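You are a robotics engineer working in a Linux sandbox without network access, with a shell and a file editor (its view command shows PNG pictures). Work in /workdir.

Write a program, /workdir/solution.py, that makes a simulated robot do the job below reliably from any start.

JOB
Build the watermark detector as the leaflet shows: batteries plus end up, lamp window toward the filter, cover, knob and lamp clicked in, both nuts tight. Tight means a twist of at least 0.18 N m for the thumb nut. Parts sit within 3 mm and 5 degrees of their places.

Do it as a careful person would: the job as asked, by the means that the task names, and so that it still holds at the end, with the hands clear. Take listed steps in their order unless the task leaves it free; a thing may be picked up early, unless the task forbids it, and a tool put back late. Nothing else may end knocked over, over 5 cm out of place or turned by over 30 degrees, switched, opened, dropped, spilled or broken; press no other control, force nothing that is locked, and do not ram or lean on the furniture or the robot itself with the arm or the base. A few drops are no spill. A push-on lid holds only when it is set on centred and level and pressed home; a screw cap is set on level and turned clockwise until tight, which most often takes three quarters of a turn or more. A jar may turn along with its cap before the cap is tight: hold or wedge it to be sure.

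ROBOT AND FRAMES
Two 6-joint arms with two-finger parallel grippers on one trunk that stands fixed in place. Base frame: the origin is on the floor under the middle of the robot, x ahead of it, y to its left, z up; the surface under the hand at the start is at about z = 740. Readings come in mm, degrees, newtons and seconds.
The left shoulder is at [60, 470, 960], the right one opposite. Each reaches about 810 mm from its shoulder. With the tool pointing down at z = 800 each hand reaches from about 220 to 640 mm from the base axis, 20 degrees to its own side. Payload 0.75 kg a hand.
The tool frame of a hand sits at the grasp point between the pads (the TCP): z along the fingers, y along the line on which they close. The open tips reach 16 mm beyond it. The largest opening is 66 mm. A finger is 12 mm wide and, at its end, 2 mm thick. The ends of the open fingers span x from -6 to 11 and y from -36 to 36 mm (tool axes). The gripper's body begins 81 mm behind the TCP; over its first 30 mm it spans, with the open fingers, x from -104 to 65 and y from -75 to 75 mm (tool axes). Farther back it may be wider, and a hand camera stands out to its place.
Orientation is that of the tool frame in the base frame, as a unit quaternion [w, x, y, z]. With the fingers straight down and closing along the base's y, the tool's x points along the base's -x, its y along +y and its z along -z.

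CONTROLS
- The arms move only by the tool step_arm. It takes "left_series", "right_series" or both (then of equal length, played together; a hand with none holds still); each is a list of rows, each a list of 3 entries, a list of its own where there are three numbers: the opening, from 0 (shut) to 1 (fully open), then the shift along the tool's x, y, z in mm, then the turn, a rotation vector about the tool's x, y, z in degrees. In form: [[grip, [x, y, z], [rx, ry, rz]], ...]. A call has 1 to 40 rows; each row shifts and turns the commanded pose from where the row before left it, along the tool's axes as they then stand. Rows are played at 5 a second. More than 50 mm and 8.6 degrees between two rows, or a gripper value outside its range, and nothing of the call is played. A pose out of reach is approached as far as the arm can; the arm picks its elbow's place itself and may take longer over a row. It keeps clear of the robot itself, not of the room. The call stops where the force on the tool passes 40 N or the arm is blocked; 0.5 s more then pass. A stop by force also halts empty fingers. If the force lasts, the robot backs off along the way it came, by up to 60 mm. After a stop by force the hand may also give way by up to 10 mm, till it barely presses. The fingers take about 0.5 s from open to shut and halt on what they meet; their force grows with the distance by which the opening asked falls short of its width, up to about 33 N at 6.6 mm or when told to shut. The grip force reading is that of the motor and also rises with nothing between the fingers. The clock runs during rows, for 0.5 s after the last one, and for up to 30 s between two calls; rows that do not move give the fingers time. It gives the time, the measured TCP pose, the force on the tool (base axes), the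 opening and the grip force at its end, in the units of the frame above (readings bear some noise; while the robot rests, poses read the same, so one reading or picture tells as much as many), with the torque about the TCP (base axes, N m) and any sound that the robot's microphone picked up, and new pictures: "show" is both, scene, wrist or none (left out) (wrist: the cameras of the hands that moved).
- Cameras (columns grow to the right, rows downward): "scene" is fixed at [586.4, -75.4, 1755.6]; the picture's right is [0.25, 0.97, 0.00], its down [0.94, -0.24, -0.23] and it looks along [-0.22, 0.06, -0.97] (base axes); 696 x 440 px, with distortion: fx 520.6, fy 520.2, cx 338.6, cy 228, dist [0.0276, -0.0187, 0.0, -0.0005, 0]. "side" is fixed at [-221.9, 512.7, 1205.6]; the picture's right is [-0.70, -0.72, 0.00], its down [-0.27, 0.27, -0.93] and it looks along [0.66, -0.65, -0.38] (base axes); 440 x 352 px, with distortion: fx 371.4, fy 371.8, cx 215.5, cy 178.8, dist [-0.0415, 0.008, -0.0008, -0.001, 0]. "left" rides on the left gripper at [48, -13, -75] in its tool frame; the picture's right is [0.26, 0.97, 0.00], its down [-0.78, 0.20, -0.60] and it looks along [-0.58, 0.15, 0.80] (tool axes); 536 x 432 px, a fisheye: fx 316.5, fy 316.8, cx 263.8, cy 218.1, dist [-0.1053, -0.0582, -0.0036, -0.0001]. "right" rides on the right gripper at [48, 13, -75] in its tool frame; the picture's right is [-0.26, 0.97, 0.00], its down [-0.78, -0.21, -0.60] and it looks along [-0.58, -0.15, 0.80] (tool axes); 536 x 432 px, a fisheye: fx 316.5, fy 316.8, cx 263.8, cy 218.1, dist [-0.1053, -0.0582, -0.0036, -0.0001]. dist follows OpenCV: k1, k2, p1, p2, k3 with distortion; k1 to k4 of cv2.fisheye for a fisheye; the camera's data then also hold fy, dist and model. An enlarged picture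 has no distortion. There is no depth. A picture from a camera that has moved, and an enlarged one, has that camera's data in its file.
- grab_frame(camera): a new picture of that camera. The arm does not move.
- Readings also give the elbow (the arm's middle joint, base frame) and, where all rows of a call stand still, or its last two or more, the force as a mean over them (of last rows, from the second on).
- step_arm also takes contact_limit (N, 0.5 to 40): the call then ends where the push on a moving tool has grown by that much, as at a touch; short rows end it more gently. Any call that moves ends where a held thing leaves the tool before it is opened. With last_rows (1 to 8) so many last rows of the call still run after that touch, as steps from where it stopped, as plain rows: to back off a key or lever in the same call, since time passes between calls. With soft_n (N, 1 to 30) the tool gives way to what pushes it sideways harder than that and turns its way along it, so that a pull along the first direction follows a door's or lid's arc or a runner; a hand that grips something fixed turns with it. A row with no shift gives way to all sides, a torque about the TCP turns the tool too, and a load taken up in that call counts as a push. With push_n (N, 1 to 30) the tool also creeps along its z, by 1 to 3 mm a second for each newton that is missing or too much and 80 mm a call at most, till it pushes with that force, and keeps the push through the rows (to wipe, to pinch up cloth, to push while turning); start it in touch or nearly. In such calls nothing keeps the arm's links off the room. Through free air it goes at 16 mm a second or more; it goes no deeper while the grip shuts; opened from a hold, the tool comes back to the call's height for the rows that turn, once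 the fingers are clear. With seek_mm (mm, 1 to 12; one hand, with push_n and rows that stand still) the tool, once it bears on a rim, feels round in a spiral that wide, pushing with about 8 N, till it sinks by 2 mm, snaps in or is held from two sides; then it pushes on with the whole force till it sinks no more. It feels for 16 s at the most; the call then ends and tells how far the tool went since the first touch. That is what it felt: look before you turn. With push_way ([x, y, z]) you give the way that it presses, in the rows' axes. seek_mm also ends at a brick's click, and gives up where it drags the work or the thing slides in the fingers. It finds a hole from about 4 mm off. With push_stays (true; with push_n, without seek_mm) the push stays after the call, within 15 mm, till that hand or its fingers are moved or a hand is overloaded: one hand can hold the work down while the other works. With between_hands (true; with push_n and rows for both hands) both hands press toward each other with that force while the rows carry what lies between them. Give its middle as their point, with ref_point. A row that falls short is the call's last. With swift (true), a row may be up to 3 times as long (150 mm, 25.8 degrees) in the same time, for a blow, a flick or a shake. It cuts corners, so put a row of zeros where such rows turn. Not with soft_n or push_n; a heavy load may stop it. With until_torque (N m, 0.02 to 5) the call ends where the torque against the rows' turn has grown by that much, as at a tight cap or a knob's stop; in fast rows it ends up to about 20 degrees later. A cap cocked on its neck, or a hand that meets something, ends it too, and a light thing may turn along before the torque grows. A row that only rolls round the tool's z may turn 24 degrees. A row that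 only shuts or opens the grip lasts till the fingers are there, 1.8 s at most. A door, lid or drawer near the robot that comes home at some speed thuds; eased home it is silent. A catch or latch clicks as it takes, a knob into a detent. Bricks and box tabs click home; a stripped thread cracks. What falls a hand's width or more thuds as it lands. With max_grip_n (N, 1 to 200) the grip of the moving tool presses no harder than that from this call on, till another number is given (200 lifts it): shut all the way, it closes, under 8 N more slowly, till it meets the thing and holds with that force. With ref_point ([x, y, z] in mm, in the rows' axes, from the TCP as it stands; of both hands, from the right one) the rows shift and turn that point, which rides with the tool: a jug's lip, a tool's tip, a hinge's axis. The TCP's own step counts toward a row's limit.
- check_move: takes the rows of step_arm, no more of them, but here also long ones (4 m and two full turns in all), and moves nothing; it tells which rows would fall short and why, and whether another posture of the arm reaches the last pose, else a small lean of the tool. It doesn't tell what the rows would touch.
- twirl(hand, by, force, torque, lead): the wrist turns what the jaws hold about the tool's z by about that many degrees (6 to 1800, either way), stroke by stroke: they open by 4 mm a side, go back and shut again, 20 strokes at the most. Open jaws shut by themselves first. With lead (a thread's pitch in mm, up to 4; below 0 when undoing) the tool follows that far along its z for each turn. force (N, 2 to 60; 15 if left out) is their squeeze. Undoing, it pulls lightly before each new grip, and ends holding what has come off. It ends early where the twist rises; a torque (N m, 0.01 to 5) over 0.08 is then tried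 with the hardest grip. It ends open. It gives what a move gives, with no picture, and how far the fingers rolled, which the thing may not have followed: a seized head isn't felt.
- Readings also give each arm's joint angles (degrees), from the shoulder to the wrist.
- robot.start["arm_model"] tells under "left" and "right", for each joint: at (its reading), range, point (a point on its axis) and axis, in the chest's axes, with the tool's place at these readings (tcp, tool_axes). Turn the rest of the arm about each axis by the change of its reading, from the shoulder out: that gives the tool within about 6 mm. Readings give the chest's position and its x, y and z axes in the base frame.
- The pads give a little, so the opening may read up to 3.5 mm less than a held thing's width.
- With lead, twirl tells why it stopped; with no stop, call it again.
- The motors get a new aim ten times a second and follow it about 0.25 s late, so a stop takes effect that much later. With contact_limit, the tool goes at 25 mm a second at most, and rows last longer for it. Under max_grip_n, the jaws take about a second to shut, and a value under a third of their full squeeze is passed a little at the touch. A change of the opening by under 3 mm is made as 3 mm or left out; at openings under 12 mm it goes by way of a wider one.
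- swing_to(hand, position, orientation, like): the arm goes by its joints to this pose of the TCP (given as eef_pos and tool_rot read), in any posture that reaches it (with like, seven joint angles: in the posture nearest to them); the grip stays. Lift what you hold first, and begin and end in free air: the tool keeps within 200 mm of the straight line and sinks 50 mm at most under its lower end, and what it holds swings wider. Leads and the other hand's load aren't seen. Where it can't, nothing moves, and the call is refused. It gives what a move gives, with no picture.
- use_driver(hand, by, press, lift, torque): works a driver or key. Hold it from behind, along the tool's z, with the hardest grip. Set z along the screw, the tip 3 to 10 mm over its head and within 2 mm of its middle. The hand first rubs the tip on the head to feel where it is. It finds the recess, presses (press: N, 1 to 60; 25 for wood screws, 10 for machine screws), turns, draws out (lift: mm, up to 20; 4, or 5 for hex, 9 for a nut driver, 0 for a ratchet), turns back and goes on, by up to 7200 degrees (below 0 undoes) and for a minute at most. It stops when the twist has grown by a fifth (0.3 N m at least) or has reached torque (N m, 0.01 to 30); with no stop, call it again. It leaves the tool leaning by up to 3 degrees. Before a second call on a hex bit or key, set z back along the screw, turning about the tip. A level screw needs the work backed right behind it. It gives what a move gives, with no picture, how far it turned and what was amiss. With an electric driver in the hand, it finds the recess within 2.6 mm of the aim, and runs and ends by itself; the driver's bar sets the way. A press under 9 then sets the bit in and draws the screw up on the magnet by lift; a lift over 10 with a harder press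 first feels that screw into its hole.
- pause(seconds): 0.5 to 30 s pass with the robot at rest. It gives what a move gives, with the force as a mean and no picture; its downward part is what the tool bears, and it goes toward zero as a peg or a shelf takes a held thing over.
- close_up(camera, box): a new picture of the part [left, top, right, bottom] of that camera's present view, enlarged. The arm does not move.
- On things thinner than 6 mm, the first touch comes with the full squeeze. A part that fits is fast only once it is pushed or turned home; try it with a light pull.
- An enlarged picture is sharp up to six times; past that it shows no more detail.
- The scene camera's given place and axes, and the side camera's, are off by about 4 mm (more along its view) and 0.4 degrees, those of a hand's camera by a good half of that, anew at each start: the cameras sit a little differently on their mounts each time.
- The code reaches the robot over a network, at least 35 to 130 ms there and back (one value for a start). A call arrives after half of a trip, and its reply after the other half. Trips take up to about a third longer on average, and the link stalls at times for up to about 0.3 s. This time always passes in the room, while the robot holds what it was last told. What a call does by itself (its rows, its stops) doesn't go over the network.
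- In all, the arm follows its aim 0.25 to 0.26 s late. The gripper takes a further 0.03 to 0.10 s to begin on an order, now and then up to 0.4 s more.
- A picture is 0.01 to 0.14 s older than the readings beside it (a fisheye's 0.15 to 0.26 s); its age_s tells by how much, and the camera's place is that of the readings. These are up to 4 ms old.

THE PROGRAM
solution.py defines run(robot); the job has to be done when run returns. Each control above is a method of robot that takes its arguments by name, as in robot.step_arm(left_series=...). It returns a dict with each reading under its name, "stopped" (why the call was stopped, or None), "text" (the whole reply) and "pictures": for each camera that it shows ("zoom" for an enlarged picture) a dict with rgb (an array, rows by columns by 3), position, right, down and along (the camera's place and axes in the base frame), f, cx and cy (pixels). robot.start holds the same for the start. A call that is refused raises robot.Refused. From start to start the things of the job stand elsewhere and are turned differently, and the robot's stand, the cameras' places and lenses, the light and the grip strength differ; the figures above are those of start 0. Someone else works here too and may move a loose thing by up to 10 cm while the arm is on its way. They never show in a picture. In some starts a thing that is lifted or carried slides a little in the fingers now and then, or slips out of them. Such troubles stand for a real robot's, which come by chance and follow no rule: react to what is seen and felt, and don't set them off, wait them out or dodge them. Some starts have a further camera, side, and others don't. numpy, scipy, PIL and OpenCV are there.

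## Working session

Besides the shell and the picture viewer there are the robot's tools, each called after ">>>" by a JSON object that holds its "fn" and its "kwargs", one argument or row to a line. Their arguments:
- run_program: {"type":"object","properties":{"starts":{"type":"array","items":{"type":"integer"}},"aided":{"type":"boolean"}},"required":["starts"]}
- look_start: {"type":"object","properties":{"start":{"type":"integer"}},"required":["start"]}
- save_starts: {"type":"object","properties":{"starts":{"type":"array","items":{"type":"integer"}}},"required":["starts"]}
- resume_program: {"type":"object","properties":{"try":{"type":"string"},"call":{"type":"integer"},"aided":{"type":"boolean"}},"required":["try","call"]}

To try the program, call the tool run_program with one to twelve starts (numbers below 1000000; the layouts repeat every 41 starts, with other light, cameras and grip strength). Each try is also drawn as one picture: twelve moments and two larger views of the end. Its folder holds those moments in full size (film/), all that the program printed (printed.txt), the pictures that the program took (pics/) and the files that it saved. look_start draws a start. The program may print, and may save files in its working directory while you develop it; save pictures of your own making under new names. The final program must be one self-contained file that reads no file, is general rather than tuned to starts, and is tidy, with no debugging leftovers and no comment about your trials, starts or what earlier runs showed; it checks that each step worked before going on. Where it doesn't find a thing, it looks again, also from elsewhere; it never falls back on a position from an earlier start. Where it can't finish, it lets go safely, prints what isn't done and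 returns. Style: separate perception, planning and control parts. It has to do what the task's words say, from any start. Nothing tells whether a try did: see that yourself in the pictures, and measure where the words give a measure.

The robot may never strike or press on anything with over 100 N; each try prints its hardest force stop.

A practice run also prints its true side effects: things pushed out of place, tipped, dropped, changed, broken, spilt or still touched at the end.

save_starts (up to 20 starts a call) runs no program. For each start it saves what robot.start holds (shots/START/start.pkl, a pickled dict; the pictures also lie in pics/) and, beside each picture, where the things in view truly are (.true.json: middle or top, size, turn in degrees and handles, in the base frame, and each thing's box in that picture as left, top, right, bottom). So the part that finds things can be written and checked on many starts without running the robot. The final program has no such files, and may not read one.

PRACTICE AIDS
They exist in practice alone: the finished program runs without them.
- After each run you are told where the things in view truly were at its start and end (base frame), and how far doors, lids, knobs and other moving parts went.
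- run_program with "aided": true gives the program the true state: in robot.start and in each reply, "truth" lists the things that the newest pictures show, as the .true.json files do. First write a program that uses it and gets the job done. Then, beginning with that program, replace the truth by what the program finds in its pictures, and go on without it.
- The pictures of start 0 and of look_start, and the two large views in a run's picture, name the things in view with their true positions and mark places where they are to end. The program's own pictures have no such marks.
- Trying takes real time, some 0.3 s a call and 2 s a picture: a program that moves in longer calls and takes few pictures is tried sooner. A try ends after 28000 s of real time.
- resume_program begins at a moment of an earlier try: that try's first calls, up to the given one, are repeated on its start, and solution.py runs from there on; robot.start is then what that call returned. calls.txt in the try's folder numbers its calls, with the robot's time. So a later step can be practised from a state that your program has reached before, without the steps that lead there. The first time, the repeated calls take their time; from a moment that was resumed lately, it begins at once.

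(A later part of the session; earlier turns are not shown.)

```bash
cd /workdir; cat src/e_survey.py
```

```text
# ======================================================================================
# Perception: finding the kit on the table
# ======================================================================================

MAP_CORNER, MAP_SIZE = np.array([-100.0, -700.0]), np.array([1100, 1400])
CELL = 2
LEAST_SCORE = 0.45


def fill(grid, corners, value, cell=1):
    """Paints the convex hull of some table points into a map."""
    hull = cv2.convexHull(np.rint((corners[:, :2] - MAP_CORNER)[:, ::-1] * 16 / cell).astype(np.int32))
    return cv2.fillConvexPoly(grid, hull, value, shift=4)


def look_up(grid, points, cell=1):
    cells = np.rint((points[..., :2] - MAP_CORNER) / cell).astype(int)
    return grid[cells[..., 0].clip(0, grid.shape[0] - 1), cells[..., 1].clip(0, grid.shape[1] - 1)]


def disc(radius):
    return cv2.getStructuringElement(cv2.MORPH_ELLIPSE, (2 * radius + 1,) * 2)


def blobs(mask):
    """The middle and the area of each patch of a mask."""
    contours = cv2.findContours(cv2.morphologyEx(mask, cv2.MORPH_CLOSE, disc(2)), cv2.RETR_EXTERNAL, cv2.CHAIN_APPROX_NONE)[0]
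    sums = [cv2.moments(cv2.convexHull(contour)) for contour in contours]
    return [(np.array([m["m01"], m["m10"]]) / m["m00"] * CELL + MAP_CORNER, m["m00"] * CELL**2) for m in sums if m["m00"] > 20]


def thick_spots(mask):
    """The middle and the radius of each thick place of a mask."""
    depth = cv2.distanceTransform(cv2.morphologyEx(mask, cv2.MORPH_CLOSE, disc(9)), cv2.DIST_L2, 5)
    weight = cv2.GaussianBlur(depth, (0, 0), 2) + 6 * cv2.GaussianBlur(mask.astype(np.float32), (0, 0), 14)
    cells = np.argwhere((weight == cv2.dilate(weight, disc(6))) & (depth > 1.9))
    return [(cell * CELL + MAP_CORNER, depth[tuple(cell)] * CELL) for cell in cells]


def table_edge(tones, seen, first, last):
    """The row between two rows of a top view at which the table begins."""
    steps = (tones[4:] - tones[:-4])[first:last]
    known = (seen[4:] & seen[:-4])[first:last]
    jumps = [np.linalg.norm(np.median(step[ok], axis=0) * [3, 3, 1]) if ok.sum() > 30 else 0 for step, ok in zip(steps, known)]
    strong = np.flatnonzero(np.array(jumps) > max(0.1, 0.5 * max(jumps)))
    return first + (strong[-1] + 2 if len(strong) else 0)


def wood_field(tones, usable):
    """The smooth run of the wood's tone over a top view."""
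    samples, some = tones[::4, ::4], usable[::4, ::4]
    if some.sum() < 50:
        return np.r_[WOOD_HUE, WOOD_LIGHT]
    x = np.linspace(-1, 1, some.shape[0]).clip(-0.5, 0.45)[:, None]
    y = np.linspace(-1, 1, some.shape[1]).clip(-0.8, 0.8)
    terms = np.stack([x**i * y**k for i in range(3) for k in range(5 - i)], axis=-1)
    misses = samples[some] - np.median(samples[some], axis=0)
    for scale in (0.3, 0.2, 0.15, 0.1, 0.07, 0.05, 0.04):
        weights = 1 / (1 + ((misses * [1, 1, 0.3] / scale) ** 2).sum(axis=1, keepdims=True))
        factors = np.linalg.lstsq(terms[some] * weights, samples[some] * weights, rcond=1e-3)[0]
        misses = samples[some] - terms[some] @ factors
    return cv2.resize((terms @ factors).astype(np.float32), usable.shape[::-1])


class TopView:
    """A picture laid flat on the table top: where the table is, and where it is bare."""

    def __init__(self, view, table=None):
        self.eye = view.camera.pose()[:3, 3]
        x, y = np.indices(MAP_SIZE // CELL) * CELL + MAP_CORNER[:, None, None]
        strips = np.split(np.c_[x.ravel(), y.ravel(), np.full(x.size, TABLE)], 10)
        pixels = np.array([view.project(strip) for strip in strips], np.float32).reshape(*x.shape, 2)
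        self.seen = view.valid[view.cells(pixels)]
        rgb = cv2.remap(view.image, pixels, None, cv2.INTER_LINEAR)
        tones, self.table = tones_of(rgb), table
        if table is None:
            self.table = np.zeros(x.shape, np.uint8)
            near = table_edge(tones, self.seen & (abs(y) < 400), 110, 215)
            right = table_edge(tones.transpose(1, 0, 2), (self.seen & (x > x[near, 0]) & (x < 700)).T, 0, 200)
            self.table[near:, right:] = x[near:, right:] < 800
        self.colours = colours_of(rgb, wood_field(tones, self.seen & (self.table > 0) & (x < 640)))
        contrast = tones - tones_of(cv2.medianBlur(rgb.astype(np.uint8), 25))
        black = (contrast[..., 2] < -0.35) & (contrast[..., :2].sum(axis=2) < -0.03)
        self.bare = cv2.morphologyEx(self.table & self.colours["wood"] & self.seen & ~black, cv2.MORPH_OPEN, disc(1))

    def flatten(self, points):
        """Where on the table points in the air seem to lie."""
        return self.eye + (points - self.eye) * (self.eye[2] - TABLE) / np.maximum(self.eye[2] - points[..., 2:], 20)

    def raise_to(self, place, height):
        return place + (self.eye[:2] - place) * height / (self.eye[2] - TABLE)

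    def silhouette(self, bodies):
        mask = np.zeros_like(self.table)
        for body in bodies:
            for solid in body.shape.solids:
                fill(mask, self.flatten(apply(body.pose(), solid.corners)), 1, CELL)
        return mask

    def unexplained(self, bodies):
        """What lies on the table besides some bodies."""
        mask = self.table & self.seen & (1 - self.bare) & (1 - cv2.dilate(self.silhouette(bodies), disc(2)))
        return cv2.morphologyEx(mask, cv2.MORPH_OPEN, disc(1))

    def leaflet_pose(self):
        """The pose of the board that best parts paper from bare wood along its lower border."""
        border = np.array([(x, 0, 0, 1) for x in np.linspace(-200, 200, 13)]
                          + [(210 * side, y, -side, 0) for side in (-1, 1) for y in (8, 20, 32, 44)], float)
        points = np.r_[border[:, :2] + 7 * border[:, 2:], border[:, :2] - 7 * border[:, 2:]]
        points = np.c_[points, LEAFLET_SLOPE * points[:, 1].clip(0)]
        signs = np.repeat([1.0, -1.0], len(border))
        paper = cv2.GaussianBlur(self.seen * self.table - 2 * self.bare.astype(np.float32), (0, 0), 2.5)
        places = np.array(list(itertools.product(range(500, 800, 5), range(-400, 400, 8), [0])), float)
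        best = 0.4, None
        for yaw in np.arange(-120, -59, 1.5):
            turned = apply(upright(0, 0, yaw, TABLE), points)
            scores = (look_up(paper, self.flatten(turned + places[:, None]), CELL) * signs).mean(axis=1)
            if scores.max() > best[0]:
                best = scores.max(), upright(*places[scores.argmax(), :2], yaw, TABLE)
        return best[1]


@dataclass
class Match:
    score: float
    kind: Kind
    pose: np.ndarray
    view: View


class Finder:
    """Finds things in a view; `enlarge(point, radius)` gives a nearer view of a ball."""

    def __init__(self, tracker, view, table, enlarge):
        self.tracker, self.view, self.enlarge, self.top = tracker, view, enlarge, TopView(view, table)

    def unexplained(self):
        return self.top.unexplained(self.tracker.things + self.view.camera.chain()[1:2])

    def suppose(self, kind, pose):
        """Puts a new thing of a kind at a pose; the case, once known, is moved there with its parts."""
        known = [thing for thing in self.tracker.things if thing.kind is kind is CASE]
        thing = known[0] if known else self.tracker.add(Thing(kind, None, pose), 0)
        self.tracker.attach(thing, None, on_table(200, 4), pose)
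        return thing

    def sweep(self, view, thing, rest, reach):
        """Turns and shifts a thing on its support till its edges fit a view best."""
        kind, origin = thing.kind, thing.local @ inverse(rest)
        period = 360 / kind.turns if lean_of(rest) < 1 else 360
        steps = np.array(list(itertools.product(np.arange(-reach, reach + 0.1, 1.5), repeat=2)))
        best = -1.0, thing.local
        for yaw in [0] if period < 90 else np.arange(0, period, min(6, 300 / kind.radius)):
            thing.local = origin @ turn(z=yaw) @ rest
            points, tangents = self.tracker.visible_edges(view, thing)
            if len(points) > 16:
                some = slice(None, None, 1 + len(points) // 130)
                pixels, normals, rates, _ = self.tracker.linearise(view, thing, points[some], tangents[some])
                scores = view.edge_scores(pixels, normals, rates[..., :2], steps, 2.0)
                if scores.max() > best[0]:
                    best = scores.max(), shift(*steps[scores.argmax()]) @ thing.local
        thing.local = best[1]

    def match(self, kind, pose, rest, strange, reach=9):
        """Fits a kind of thing near a pose, and scores its edges, colours and free outline."""
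        tracker, view = self.tracker, self.enlarge(apply(pose, kind.middle), kind.radius + reach + 15)
        before = tracker.snapshot()
        thing = self.suppose(kind, pose)
        self.sweep(view, thing, rest, reach)
        swept, matches = tracker.snapshot(), []
        for yaw in (0, 180)[:1 + (kind.turns == 1 or lean_of(rest) > 1)]:
            tracker.restore(swept)
            thing.local = thing.local @ inverse(rest) @ turn(z=yaw) @ rest
            score = tracker.align(view, thing, needed=0.4, search=False) * (0.4 + 0.6 * tracker.colour_score(view, thing))
            matches.append(Match(score, kind, thing.local, view))
        silhouette = self.top.silhouette([thing])
        border = cv2.dilate(silhouette, disc(4)) > cv2.dilate(silhouette, disc(2))
        tracker.restore(before)
        best = max(matches, key=lambda match: match.score)
        best.score *= (1 - strange[border].sum() / (1 + border.sum())) * (1 if rest[2, 2] > 0.9 else 0.93)
        return best

    def adopt(self, match):
        thing = self.suppose(match.kind, match.pose)
        self.tracker.align(match.view, thing, needed=0.0, search=False)
        self.tracker.loosen(thing, on_table(2, 0.7))
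        return thing

    def still_there(self, thing):
        """Whether a known thing shows about where it was, or cannot be seen there anyway."""
        if len(self.tracker.visible_edges(self.view, thing)[0]) < 24:
            return True
        view = self.enlarge(thing.middle(), thing.kind.radius + 20)
        share = self.tracker.align(view, thing, on_table(3, 2), 0.5)
        return share * (0.4 + 0.6 * self.tracker.colour_score(view, thing)) > LEAST_SCORE

    def case(self):
        """The best match for the case, or None."""
        blue = self.top.colours["blue"] & self.top.table & self.top.seen
        matches = [self.match(CASE, shift(*self.top.raise_to(place, DECK / 2), TABLE), np.eye(4), blue, 27)
                   for place, radius in thick_spots(cv2.morphologyEx(blue, cv2.MORPH_OPEN, disc(4))) if radius > 48]
        return max((match for match in matches if match.score > 0.4), key=lambda match: match.score, default=None)

    def matches_at(self, place, area, kinds, strange, tumbled):
        """The matches at a place for those of some kinds that would cover about an area, if given."""
        for kind in dict.fromkeys(kinds):
            for rest in kind.distinct_rests()[:None if tumbled else 1]:
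                floor = STAND_FLOOR * (kind is FILTER and lean_of(rest) < 1)
                pose = shift(*self.top.raise_to(place, floor + apply(rest, kind.middle)[2]), TABLE + floor) @ rest
                covered = self.top.silhouette([Thing(kind, None, pose)]).sum() * CELL**2
                if area is None or 0.7 * covered - 450 < area < 1.25 * covered + 900:
                    yield self.match(kind, pose, rest, strange, 18 if area is None else 12)

    def parts(self, kinds, near, tumbled):
        """Adds the parts of some kinds that it finds on the table, looking near a point first."""
        missing = list(kinds)
        for crowded in (False, True):
            strange, matches = self.unexplained(), []
            spots = [(place, None) for place, _ in thick_spots(strange)] if crowded else blobs(strange)
            for place, area in sorted(spots, key=lambda spot: np.hypot(*(spot[0] - near[:2])))[:len(missing) + 8]:
                sure = [match.kind for match in matches if match.score > 0.6]
                if all(sure.count(kind) >= missing.count(kind) for kind in missing):
                    break
                here = self.matches_at(place, area, missing, strange, tumbled)
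                matches += sorted(here, key=lambda match: -match.score)[:1]
            for match in sorted(matches, key=lambda match: -match.score):
                silhouette = self.top.silhouette([Thing(match.kind, None, match.pose)]) > 0
                if match.score > LEAST_SCORE and match.kind in missing and self.unexplained()[silhouette].mean() > 0.2:
                    self.adopt(match)
                    missing.remove(match.kind)


class Scene:
    """What is known of the table and of the things on it."""

    def __init__(self):
        self.tracker = Tracker()
        self.things, self.case = self.tracker.things, None
        self.table = self.watched = None
        self.ground = np.full(MAP_SIZE, TABLE, np.float32)
        self.stale, self.lost_at = True, None

    def of_kind(self, kind):
        return [thing for thing in self.things if thing.kind is kind]

    def loose_parts(self):
        return [thing for thing in self.things if thing.parent is None and thing.kind not in (CASE, STAND, LEAFLET)]

    def fitted_parts(self):
        return [thing for thing in self.things if self.case and thing.parent is self.case]

    def missing_kinds(self):
        kinds = [socket.kind for socket in SOCKETS]
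        return [kind for k, kind in enumerate(kinds) if kinds[:k].count(kind) >= len(self.of_kind(kind))]

    def lose(self, part):
        """Forgets a part that is no longer where it was."""
        self.stale, self.lost_at = True, part.middle()
        self.tracker.remove(part)

    def is_seated(self, part, seat):
        pose = inverse(self.case.pose() @ seat) @ part.pose()
        twisted = not part.kind.is_round and abs(yaw_of(pose)) > 4
        return np.hypot(*pose[:2, 3]) < 2.5 and abs(pose[2, 3]) < 3.2 and lean_of(pose) < 8 and not twisted

    def chart(self, finder):
        """Takes the table's outline from an overview, and whatever else is there as an obstacle."""
        self.table, self.watched = finder.top.table, finder.top.table & finder.top.seen
        clutter = cv2.dilate(cv2.morphologyEx(finder.unexplained(), cv2.MORPH_OPEN, disc(3)), disc(6))
        self.ground = TABLE + CLUTTER_HEIGHT * np.kron(clutter, np.ones((CELL, CELL), np.float32))
        self.ground[:int(TRUNK_FRONT - MAP_CORNER[0])] = TRUNK_TOP

    def doubt(self, part):
        """Makes an obstacle of all the table to which a missing part may have been moved."""
        around = np.zeros_like(self.ground)
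        fill(around, ring(100 + part.kind.radius, 24) + part.middle()[:2], part.top())
        fill(around, apply(self.case.pose(), np.c_[centred(220, 156), np.zeros(4)]), 0)
        self.ground, self.stale = np.maximum(self.ground, around), True


class Eyes:
    """Keeps the scene up to date from the robot's cameras."""

    def __init__(self, robot, scene):
        self.robot, self.scene, self.tracker = robot, scene, scene.tracker
        picture = robot.start["pictures"]["scene"]
        pose = shift(*picture["position"])
        pose[:3, :3] = Rotation.from_matrix(np.c_[picture["right"], picture["down"], picture["along"]]).as_matrix()
        self.camera = self.tracker.add(Frame(None, pose), [8, 8, 0, 0, 0, 0.5])
        self.overview, self.enlargements = None, []

    def enlarge(self, point, radius):
        """An enlarged view of the scene camera that holds a ball, as far as the overview does."""
        size = np.array(self.overview.valid.shape[::-1])
        scale = self.overview.focal[0] / apply(inverse(self.camera.pose()), point)[2]
        middle = self.overview.project(point)[0]
        low, high = [(middle + sign * radius * scale).clip(2, size - 2) for sign in (-1, 1)]
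        for box, view in self.enlargements:
            if (box[:2] <= low).all() and (high <= box[2:]).all():
                return view
        half = size / 2 * np.clip(max(0.5, 2.2 * radius / size[1]) * scale, 1 / 6, 0.9)
        box = np.tile(middle.clip(half + 1, size - half - 1), 2) + np.r_[-half, half]
        view = View(self.robot.close_up(camera="scene", box=box.tolist())["pictures"]["zoom"], self.camera)
        self.enlargements = self.enlargements[-5:] + [(box, view)]
        return view

    def take_overview(self):
        self.overview = View(self.robot.grab_frame(camera="scene")["pictures"]["scene"], self.camera)
        self.enlargements = []
        return self.overview

    def survey(self):
        """Looks over the table while the arms are parked. Returns whether the case was found."""
        scene, tracker = self.scene, self.tracker
        finder = Finder(tracker, self.take_overview(), scene.table, self.enlarge)
        leaflet, first = finder.top.leaflet_pose(), scene.case is None
        if leaflet is not None:
            for thing in scene.of_kind(LEAFLET):
                tracker.remove(thing)
            tracker.add(Thing(LEAFLET, None, leaflet), on_table(5, 1))
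        if first or not finder.still_there(scene.case):
            match = finder.case()
            if match is None:
                return False
            scene.case = finder.adopt(match)
        for part in scene.loose_parts():
            if not finder.still_there(part):
                scene.lose(part)
        self.find_parts(finder, upright_first=first)
        scene.chart(finder)
        scene.stale = False
        return True

    def find_parts(self, finder, upright_first=False):
        """Looks for the missing parts in a view, and reckons with a stand under an upright filter."""
        scene, kinds = self.scene, self.scene.missing_kinds()
        near = scene.case.middle() if scene.lost_at is None else scene.lost_at
        for tumbled in (False, True)[not upright_first:]:
            finder.parts(scene.missing_kinds(), near, tumbled)
        for part in scene.of_kind(FILTER):
            if FILTER in kinds and lean_of(part.pose()) < 5:
                self.tracker.loosen(part, [0, 0, 0 if upright_first else STAND_FLOOR, 0, 0, 0])
                if all(np.hypot(*(stand.middle() - part.middle())[:2]) > 20 for stand in scene.of_kind(STAND)):
                    self.tracker.add(Thing(STAND, None, shift(z=-STAND_FLOOR) @ part.pose()), on_table(8, 2))

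    def seek(self, hand, picture):
        """Looks for the missing parts in a hand's picture."""
        self.look(hand, picture)
        view = View(picture, hand.camera)
        self.find_parts(Finder(self.tracker, view, self.scene.table, lambda point, radius: view))

    def glance(self):
        """The things in whose places the scene camera now sees bare wood."""
        top, gone = TopView(self.take_overview(), self.scene.table), []
        for thing in self.scene.loose_parts() + [self.scene.case]:
            covered = cv2.erode(top.silhouette([thing]), disc(2)) > 0
            if top.bare[covered].sum() > 4 + covered.sum() * (0.2 if thing.kind is CASE else 0.6):
                gone.append(thing)
        return gone

    def face_lamp(self, view, lamp):
        """Turns the lamp's model so that its window is on the face on which a view shows or leaves it."""
        window = np.array([(x, -10, z) for x in (-6, 0, 6) for z in (40, 44)], float)
        wall, votes = window - [0, 0, 16], []
        poses = LAMP.flips(lamp.local)
        for pose in poses:
            lamp.local = pose
            sight = unit((inverse(lamp.pose()) @ view.camera.pose())[:3, 3] - window.mean(axis=0))
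            if sight[1] < -0.25 and self.tracker.in_sight(view, lamp, np.r_[window, wall]).all():
                yellow = [np.median(tones_of(view.colours_at(apply(lamp.pose(), points)))[:, 1]) for points in (window, wall)]
                votes.append(1 if yellow[0] > yellow[1] + 0.2 else -1)
            else:
                votes.append(0)
        lamp.local = poses[np.argmax(votes)]
        lamp.front_known |= any(votes[:2]) or 1 in votes

    def look(self, hand, picture, focus=None):
        """Corrects everything in a hand's picture. Returns the things that it shows."""
        scene, tracker, view = self.scene, self.tracker, View(picture, hand.camera)
        tracker.renew_play(hand)
        if not any(thing.parent is hand for thing in scene.things):
            tracker.align(view, hand, needed=0.7)
        seen, riders = set(), [part for part in scene.fitted_parts() if part is not focus]
        for doubt in (on_table(0.3, 0.1), on_table(6, 3)):
            if not seen and tracker.align(view, scene.case, doubt, 0.68, riders=riders):
                seen.add(scene.case)
        for thing in scene.loose_parts() + scene.of_kind(STAND):
            if thing is not focus and np.linalg.norm(thing.middle() - hand.camera.pose()[:3, 3]) < 330:
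                tracker.align(view, thing, on_table(0.3, 0.3), 0.75)
        if focus not in (None, scene.case):
            if any(tracker.align(view, focus, doubt, needed) for doubt, needed in self.doubts_about(focus)):
                seen.add(focus)
                if focus.kind is LAMP and focus.parent is not scene.case:
                    self.face_lamp(view, focus)
        return seen

    def doubts_about(self, part):
        """Ever wider doubts within which a part is sought, each with the share of edges that must match."""
        if part.parent is self.scene.case:
            return [([0.3, 0.3, 0.7 if part.kind is NUT else 0.1, 0.1, 0.1, 0.3], 0.6)]
        if part.parent:
            firm, slid = [0.2, 0.2, 0.2, 0.5, 1.0, 0.5], [3, 1.5, 3, 4, 9, 5]
            return [(firm, 0.82), (slid, 0.9), (firm, 0.68), (slid, 0.6)]
        if abs(part.pose()[2, :3]).max() > 0.999:
            return [(on_table(1, 1), 0.7), (on_table(7, 10), 0.6)]
        return [(in_space(1, 2), 0.7), (in_space(4, 10), 0.6)]
```

```bash
cd /workdir; cat src/f_planning.py
```

```text
# ======================================================================================
# Planning: free space, grasps, routes of the parts and paths of the arms
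# ======================================================================================

PARKED = {"left": shift(75, 220, 985) @ turn(z=-86) @ turn(y=180), "right": shift(75, -220, 985) @ turn(z=86) @ turn(y=180)}
TRUNK_FRONT, TRUNK_TOP = 170.0, 840.0
CLUTTER_HEIGHT = 30.0
PICK_ROOM, RELEASE_ROOM, NUT_OPENING = 14.0, 7.0, 40.0
NO_LOAD = np.zeros((0, 3))
EASY_REACH, UPRIGHT_REACH = 545.0, 575.0


def box_skin(low, high, spacing):
    """Points on the faces of a box."""
    axes = [np.linspace(a, b, 2 + int((b - a) / spacing)) for a, b in zip(low, high)]
    points = np.array(list(itertools.product(*axes)))
    return points[((points == low) | (points == high)).any(axis=1)]


def finger_skin():
    """Points on both fingers when they are shut."""
    points = []
    for z in np.linspace(TIP, -78, 20):
        x0, x1, y0, y1 = [np.interp(-z, -FINGER_SECTIONS[:, 0], column) for column in FINGER_SECTIONS.T[1:]]
        corners = np.array([(x, y + 0.01, z) for x, y in rectangle(x0, x1, y0, y1)])
        for start, end in zip(corners, np.roll(corners, 1, axis=0)):
            points += list(np.linspace(start, end, 1 + int(np.linalg.norm(end - start) / 6), endpoint=False))
    return np.r_[points, np.array(points) * [1, -1, 1]]


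FINGER_SKIN = finger_skin()
BODY_SKIN = np.r_[box_skin((-36, -75, -120), (36, 75, -81), 14), box_skin((-112, -27, -150), (-36, 27, -92), 14),
                  box_skin((34, -28, -100), (65, 28, -66), 14), box_skin((-36, -36, -235), (36, 36, -120), 25)]


def opening_for(width, room):
    return min(FULL_GAP, width + room)


def reach_of(side, points):
    return np.linalg.norm(points[..., :2] - SHOULDER[side][:2], axis=-1)


class Obstacles:
    """Maps of the height of all that is in the way: a tight one for fingers, and a wide one."""

    def __init__(self, ground, placed):
        layers = []
        for kind, pose, margin in placed:
            blocks = [solid.corners for solid in kind.shape.solids]
            if kind is LEAFLET:
                blocks = [[(*corner, (y + 5) * LEAFLET_SLOPE) for corner in rectangle(-220, 220, y, 193)] for y in range(-4, 135, 5)]
            layers += [(apply(pose, block), margin) for block in blocks]
        self.tight = np.zeros_like(ground)
        for corners, margin in sorted(layers, key=lambda layer: layer[0][:, 2].max()):
            fill(self.tight, (corners[:, None, :2] + ring(margin, 8)).reshape(-1, 2), corners[:, 2].max() + margin)
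        self.tight = np.maximum(self.tight, ground)
        self.wide = cv2.dilate(self.tight, np.ones((15, 15))) + 5

    def admits(self, tool, gap):
        """Whether the hand has room at a pose, and so on its way straight down to there."""
        fingers = apply(tool, FINGER_SKIN + np.sign(FINGER_SKIN) * [0, gap / 2, 0])
        if (fingers[:, 2] < look_up(self.tight, fingers)).any():
            return False
        body = apply(tool, BODY_SKIN)
        return (body[:, 2] > look_up(self.wide, body)).all()

    def headroom(self, tool, gap, load):
        """How far the hand and the points of its load are above everything."""
        points = apply(tool, np.r_[FINGER_SKIN + np.sign(FINGER_SKIN) * [0, gap / 2, 0], BODY_SKIN, load])
        return (points[:, 2] - look_up(self.wide, points)).min()


@dataclass
class Grasp:
    """A pose of the tool in a thing's frame."""
    tool: np.ndarray
    width: float
    cost: float = 0.0


@dataclass
class Route:
    """The next pick of a part; it leads to its socket if `direct`, else to another place on the table."""
    part: Thing
    cost: float
    side: str
    grasp: Grasp
    direct: bool


@functools.cache
def grasps_of(kind, way=0, askew=False):
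    """The ways to take a thing in one of its rests; askew ones meet its faces at a slant, for the sake of reach."""
    rest = kind.rests()[way]
    length, depth, tall = abs(rest[:3, :3]) @ kind.size
    handles = [(0, 0, 0, depth), (0, 0, 90, length), *kind.handles * (way < 2)]
    if kind.is_round and way < 2:
        handles = [(0, 0, yaw, length) for yaw in range(0, 180, 15)]
    height, widest = kind.grip_height, FULL_GAP - 8
    tilts = (0, 10, -10, 20, -20, 30, -30, 40, -40, 50) + (35, -35, 45, -45, 55, 60) * askew
    if way:
        height, widest = max(2.5, tall / 2 - 7), FULL_GAP - 1
        tilts = (0, 20, -20, -36, -40, -44, -48, 40, 44, 48, 52)
    cants = (0, 9, -9, 16, -16)[:5 if askew and tall > 25 else 1]
    skews = (0, 9, -9, 18, -18)[:5 if askew and not kind.is_round else 1]
    pad = PAD * [0.3 if kind is NUT else 1, 1, 1]
    grasps = []
    for (x, y, yaw, width), flip, tilt, cant, skew in itertools.product(handles, (0, 180), tilts, cants, skews):
        width += 0.5 * (abs(cant) + abs(skew))
        if width < widest:
            tool = upright(x, y, yaw + flip + skew, 0) @ turn(x=cant) @ turn(y=180 - tilt) @ shift(*-pad)
            tool[2, 3] += height - apply(tool, [(-0.8, 0, TIP), (9.2, 0, TIP)])[:, 2].min()
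            cost = (tilt / 20) ** 2 + (abs(cant) + abs(skew)) / 5 + np.hypot(x, y) / 15 + max(0, width - 48) / 6
            grasps.append(Grasp(inverse(rest) @ tool, width, cost))
    return grasps


def landing_way(kind, grasp):
    """The most nearly upright rest in which a part can be set down from a grasp."""
    downs = [-(rest @ grasp.tool)[2, 2] for rest in kind.rests()]
    return int(np.argmax([down + (down > 0.43) * (2 + rest[2, 2]) for down, rest in zip(downs, kind.rests())]))


@functools.cache
def righting_grasps(kind, way):
    """(cost, side, grasp) for each way to take a tumbled part that lets it be turned toward upright."""
    uprightness = [rest[2, 2] for rest in kind.rests()]
    grasps = [grasp for grasp in grasps_of(kind, way) if way and uprightness[landing_way(kind, grasp)] > uprightness[way] + 0.5]
    return sorted(((grasp.width / 30, side, grasp) for grasp in grasps for side in SIDES), key=lambda option: option[0])


def strain(side, tool):
    """How awkward a pose is for an arm; infinite if it, or the air above it, is out of reach."""
    margin = min(joint_margin(side, tool), joint_margin(side, shift(z=45) @ tool))
    if margin < 3:
        return np.inf
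    return (max(0, 14 - margin) / 8) ** 2 + (joint_angles(side, tool)[5] / 170) ** 4


class Planner:
    """Plans the moves of one thing, or of an empty hand, in the scene as it stands."""

    def __init__(self, scene, moved=None):
        self.scene = scene
        self.placed = [(thing.kind, thing.pose(), 1.0 if scene.case in thing.chain() else 4.0) for thing in scene.things
                       if moved not in thing.chain()]
        self.obstacles = Obstacles(scene.ground, self.placed)

    def cost(self, side, tool, gap):
        cost = strain(side, tool)
        return cost if cost < np.inf and self.obstacles.admits(tool, gap) else np.inf

    def picks(self, kind, pose, options=None):
        """(cost, side, grasp) for each way to take a thing, the best first."""
        if options is None:
            plain, askew = [[(grasp.cost, side, grasp) for grasp in grasps_of(kind, kind.way_of(pose), flag) for side in SIDES]
                            for flag in (False, True)]
            picks = self.picks(kind, pose, plain)
            return picks if picks and picks[0][0] < 4 else self.picks(kind, pose, askew)
        costed = [(cost + 0.5 * self.cost(side, pose @ grasp.tool, opening_for(grasp.width, PICK_ROOM)), side, grasp)
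                  for cost, side, grasp in options]
        return sorted((pick for pick in costed if pick[0] < np.inf), key=lambda pick: pick[0])

    def entry(self, side, grasp, socket, slack=0):
        """The cost of fitting a part held in a given way, and its seated pose in the case's frame."""
        steepest = {NUT: 3, FILTER: 34}.get(socket.kind, 24) + slack
        if grasp.tool[2, 2] > -np.cos(np.radians(steepest)) or np.hypot(*apply(grasp.tool, PAD)[:2]) > 14:
            return np.inf, None
        case, gap = self.scene.case.pose(), opening_for(grasp.width, RELEASE_ROOM - slack)
        seats = socket.kind.twins(socket.at(socket.seat))
        costs = [self.cost(side, shift(z=slack) @ case @ seat @ grasp.tool, gap) for seat in seats]
        end_on = socket.kind is BATTERY and np.hypot(*apply(grasp.tool, CAMERA_MOUNT[side][:3])[:2]) < 28
        return min(costs) + 7 * end_on, seats[np.argmin(costs)]

    def fitting_grasps(self, socket):
        """(cost, side, grasp) for each way to hold a part in which it can be fitted."""
        costs, options = {}, []
        for grasp, side in itertools.product(grasps_of(socket.kind), SIDES):
            key = side, tuple(grasp.tool[2].round(3)) if socket.kind.is_round else id(grasp)
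            if key not in costs:
                costs[key] = 2 * grasp.cost + self.entry(side, grasp, socket)[0]
            if costs[key] < np.inf:
                options.append((costs[key], side, grasp))
        return sorted(options, key=lambda option: option[0])

    def free_places(self, radius, shunned=None):
        """Points of bare table with room for a thing, and how much room each has to spare."""
        bare = (self.scene.watched > 0) & (self.obstacles.tight[::CELL, ::CELL] <= TABLE)
        if shunned is not None:
            bare &= shunned == 0
        spare = cv2.distanceTransform(bare.astype(np.uint8), cv2.DIST_L2, 5)[::6, ::6] * CELL - radius
        return np.argwhere(spare > 8) * 6 * CELL + MAP_CORNER, spare[spare > 8]

    def set_down(self, kind, side, grasp, fitting, shunned=None):
        """A pose on the table for a held part from which it can be righted, or taken by a fitting grasp."""
        way = landing_way(kind, grasp)
        rest, fitting = kind.rests()[way], righting_grasps(kind, way) or fitting
        places, spare = self.free_places(min(kind.radius, 45), shunned)
        takers = {taker for _, taker, _ in fitting} or {side}
        farthest = UPRIGHT_REACH + 10 + HAND * np.sin(np.radians(lean_of(rest @ grasp.tool)))
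        onward = np.min([reach_of(taker, places) for taker in takers], axis=0)
        rank = (onward - 490).clip(0) / 30 + (340 - onward).clip(0) / 30 + (40 - spare).clip(0) / 10
        rank += (reach_of(side, places) - farthest + 70).clip(0) / 30 + np.linalg.norm(places - self.scene.case.pose()[:2, 3], axis=1) / 300
        rank[(reach_of(side, places) > farthest) | (onward > UPRIGHT_REACH + 50)] = np.inf
        best = np.inf, None
        for k in np.argsort(rank)[:120]:
            if rank[k] + 1 >= best[0]:
                break
            poses = [upright(*places[k], yaw, TABLE) @ rest for yaw in range(0, 360, 15)]
            costs = [self.cost(side, shift(z=5) @ pose @ grasp.tool, opening_for(grasp.width, PICK_ROOM)) for pose in poses]
            for index in np.argsort(costs)[:1 if kind.is_round and way < 2 else 12]:
                if rank[k] + costs[index] < best[0]:
                    retakes = self.picks(kind, poses[index], [(cost - fitting[0][0], *rest) for cost, *rest in fitting[:48]]) if fitting else [[0]]
                    if retakes and rank[k] + costs[index] + retakes[0][0] < best[0]:
                        best = rank[k] + costs[index] + retakes[0][0], poses[index]
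        return best[1]

    def route(self, part, socket=None, shunned=None):
        """The best next pick of a part that is to go into a socket, or out of a shunned area; else None."""
        kind, pose = part.kind, part.pose()
        way, fitting = kind.way_of(pose), self.fitting_grasps(socket) if socket else []
        direct = [Route(part, *pick, True) for pick in self.picks(kind, pose, [] if way else fitting)[:1]]
        if direct and (direct[0].cost < fitting[0][0] + 4 or kind is FILTER):
            return direct[0]
        tried = set()
        for cost, side, grasp in self.picks(kind, pose, righting_grasps(kind, way)) + self.picks(kind, pose):
            key = side, grasp.width, tuple((pose @ grasp.tool)[2].round(2)), landing_way(kind, grasp)
            if key not in tried and len(tried) < 40 and self.set_down(kind, side, grasp, fitting, shunned) is not None:
                return Route(part, cost + 10, side, grasp, False)
            tried.add(key)
        return direct[0] if direct else None

    def viewpoint(self, point, bearing, distances):
        """An arm and a tool pose in which its camera sees a point from about a bearing; else None."""
        best = np.inf, None
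        for side, swerve, tilt, distance in itertools.product(SIDES, (0, 25, -25, 50, -50), (0, 18, -15), distances):
            tool = turn(z=bearing + 180 + swerve) @ turn(y=180 + tilt)
            tool[:3, 3] = point - apply(tool @ pose_of(CAMERA_MOUNT[side]), [0, 0, distance])
            cost = strain(side, tool) + (swerve / 40) ** 2 + (tilt / 20) ** 2 + distance / 100
            if cost < best[0] and self.obstacles.headroom(tool, FULL_GAP, NO_LOAD) > 12:
                best = cost, (side, tool)
        return best[1]

    def search_points(self):
        """Points of the table to look at for a missing part, the likeliest first."""
        scene = self.scene
        near = scene.case.middle() if scene.lost_at is None else scene.lost_at
        grid = np.array(list(itertools.product((300, 430, 560), range(-420, 421, 140))), float)
        grid = grid[np.argsort(np.linalg.norm(grid - near[:2], axis=1))]
        places = np.r_[[near[:2]], grid[:None if scene.lost_at is None else 6]]
        return [np.r_[place, TABLE] for place in places[look_up(scene.table, places, CELL) > 0]]

    def stroke(self, side, socket):
        """The cost for an arm to turn a nut, the tool's pose, and the rolls between which it has room."""
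        q = joint_angles(side, self.scene.case.pose() @ socket.at(socket.seat + 5 + TIP) @ turn(y=180))
        rolls, longest, run = range(-150, 151, 30), [], []
        for roll in rolls:
            run = run + [roll] if self.cost(side, tool_pose(side, [*q[:5], roll]), NUT_OPENING) < np.inf else []
            longest = max(longest, run, key=len)
        if len(longest) < 3:
            return np.inf, None, None
        cost = strain(side, tool_pose(side, [*q[:5], 0])) + (len(rolls) - len(longest)) / 3
        return cost, tool_pose(side, [*q[:5], longest[0]]), (longest[0], longest[-1])

    def swept_by(self, pose, step):
        """The cells of the table over which the case passes on a step."""
        corners = apply(pose, np.c_[centred(CASE.size[0] + 30, CASE.size[1] + 30), np.zeros(4)])
        return fill(np.zeros_like(self.scene.table), np.r_[corners, corners + [*step, 0]], 1, CELL)

    def station(self, sockets):
        """The step that takes the case to where the arms reach some sockets, and the parts in its way."""
        scene, pose = self.scene, self.scene.case.pose()
        loose = scene.loose_parts()
        fixed = Obstacles(scene.ground, [place for place in self.placed if place[0] in (LEAFLET, STAND)])
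        barred = (scene.watched == 0) | (fixed.tight[::CELL, ::CELL] > TABLE)
        barred &= self.swept_by(pose, (0, 0)) == 0
        options = []
        for step in itertools.product(range(-210, 61, 10), range(-210, 211, 10)):
            cost = 1.0 * any(step) + np.hypot(*step) / 50 + 2.0 * (np.hypot(*step) > 42)
            for socket in sockets:
                point = apply(pose, [socket.x, socket.y, 0]) + [*step, 0]
                parts = [part.middle() for part in loose if part.kind is socket.kind] or [point]
                cost += min(np.inf if reach_of(side, point) > UPRIGHT_REACH else
                            (max(0, reach_of(side, point) - EASY_REACH) / 30) ** 2
                            + (1 + (socket.kind is FILTER)) * np.mean(reach_of(side, np.array(parts)) > UPRIGHT_REACH + 25) for side in SIDES)
            options.append((cost, step))
        best = np.inf, None, []
        for cost, step in sorted(options):
            if cost >= best[0]:
                break
            swept = self.swept_by(pose, step) * any(step)
            in_way = [part for part in loose if look_up(swept, apply(part.pose(), skin_of(part.kind)), CELL).any()]
            if cost + 1.5 * len(in_way) < best[0] and not (barred & (swept > 0)).any():
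                best = cost + 1.5 * len(in_way), np.array(step, float), in_way
        return best[1:]

    def path(self, side, start, end, gap, load, clearance=16):
        """Tool poses that lead from one pose to another, over all that stands between them."""
        lifted = [shift(z=np.clip(clearance - self.obstacles.headroom(pose, gap, load), 0, 130)) @ pose for pose in (start, end)]
        for height, retreat in sorted(itertools.product(range(780 if len(load) else 840, 1060, 15), (0, 50, 110)), key=sum):
            ends = []
            for pose in lifted:
                inward = unit(SHOULDER[side][:2] - pose[:2, 3]) * retreat * (reach_of(side, pose[:3, 3]) > 450)
                ends.append(shift(*inward, max(0, height - pose[2, 3])) @ pose)
            if min(joint_margin(side, pose) for pose in ends) > 0:
                stops = [joint_angles(side, pose) for pose in (lifted[0], *ends, lifted[1])]
                between = np.concatenate([np.linspace(a, b, 2 + int(abs(a - b).max() / 2)) for a, b in zip(stops, stops[1:])])
                if all(self.obstacles.headroom(tool_pose(side, q), gap, load) > clearance - 4 for q in between):
                    return [lifted[0], *ends, lifted[1], end]
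        return None


@functools.cache
def skin_of(kind):
    width, depth, height = kind.size
    return box_skin((-width / 2, -depth / 2, 0), (width / 2, depth / 2, height), 10)
```

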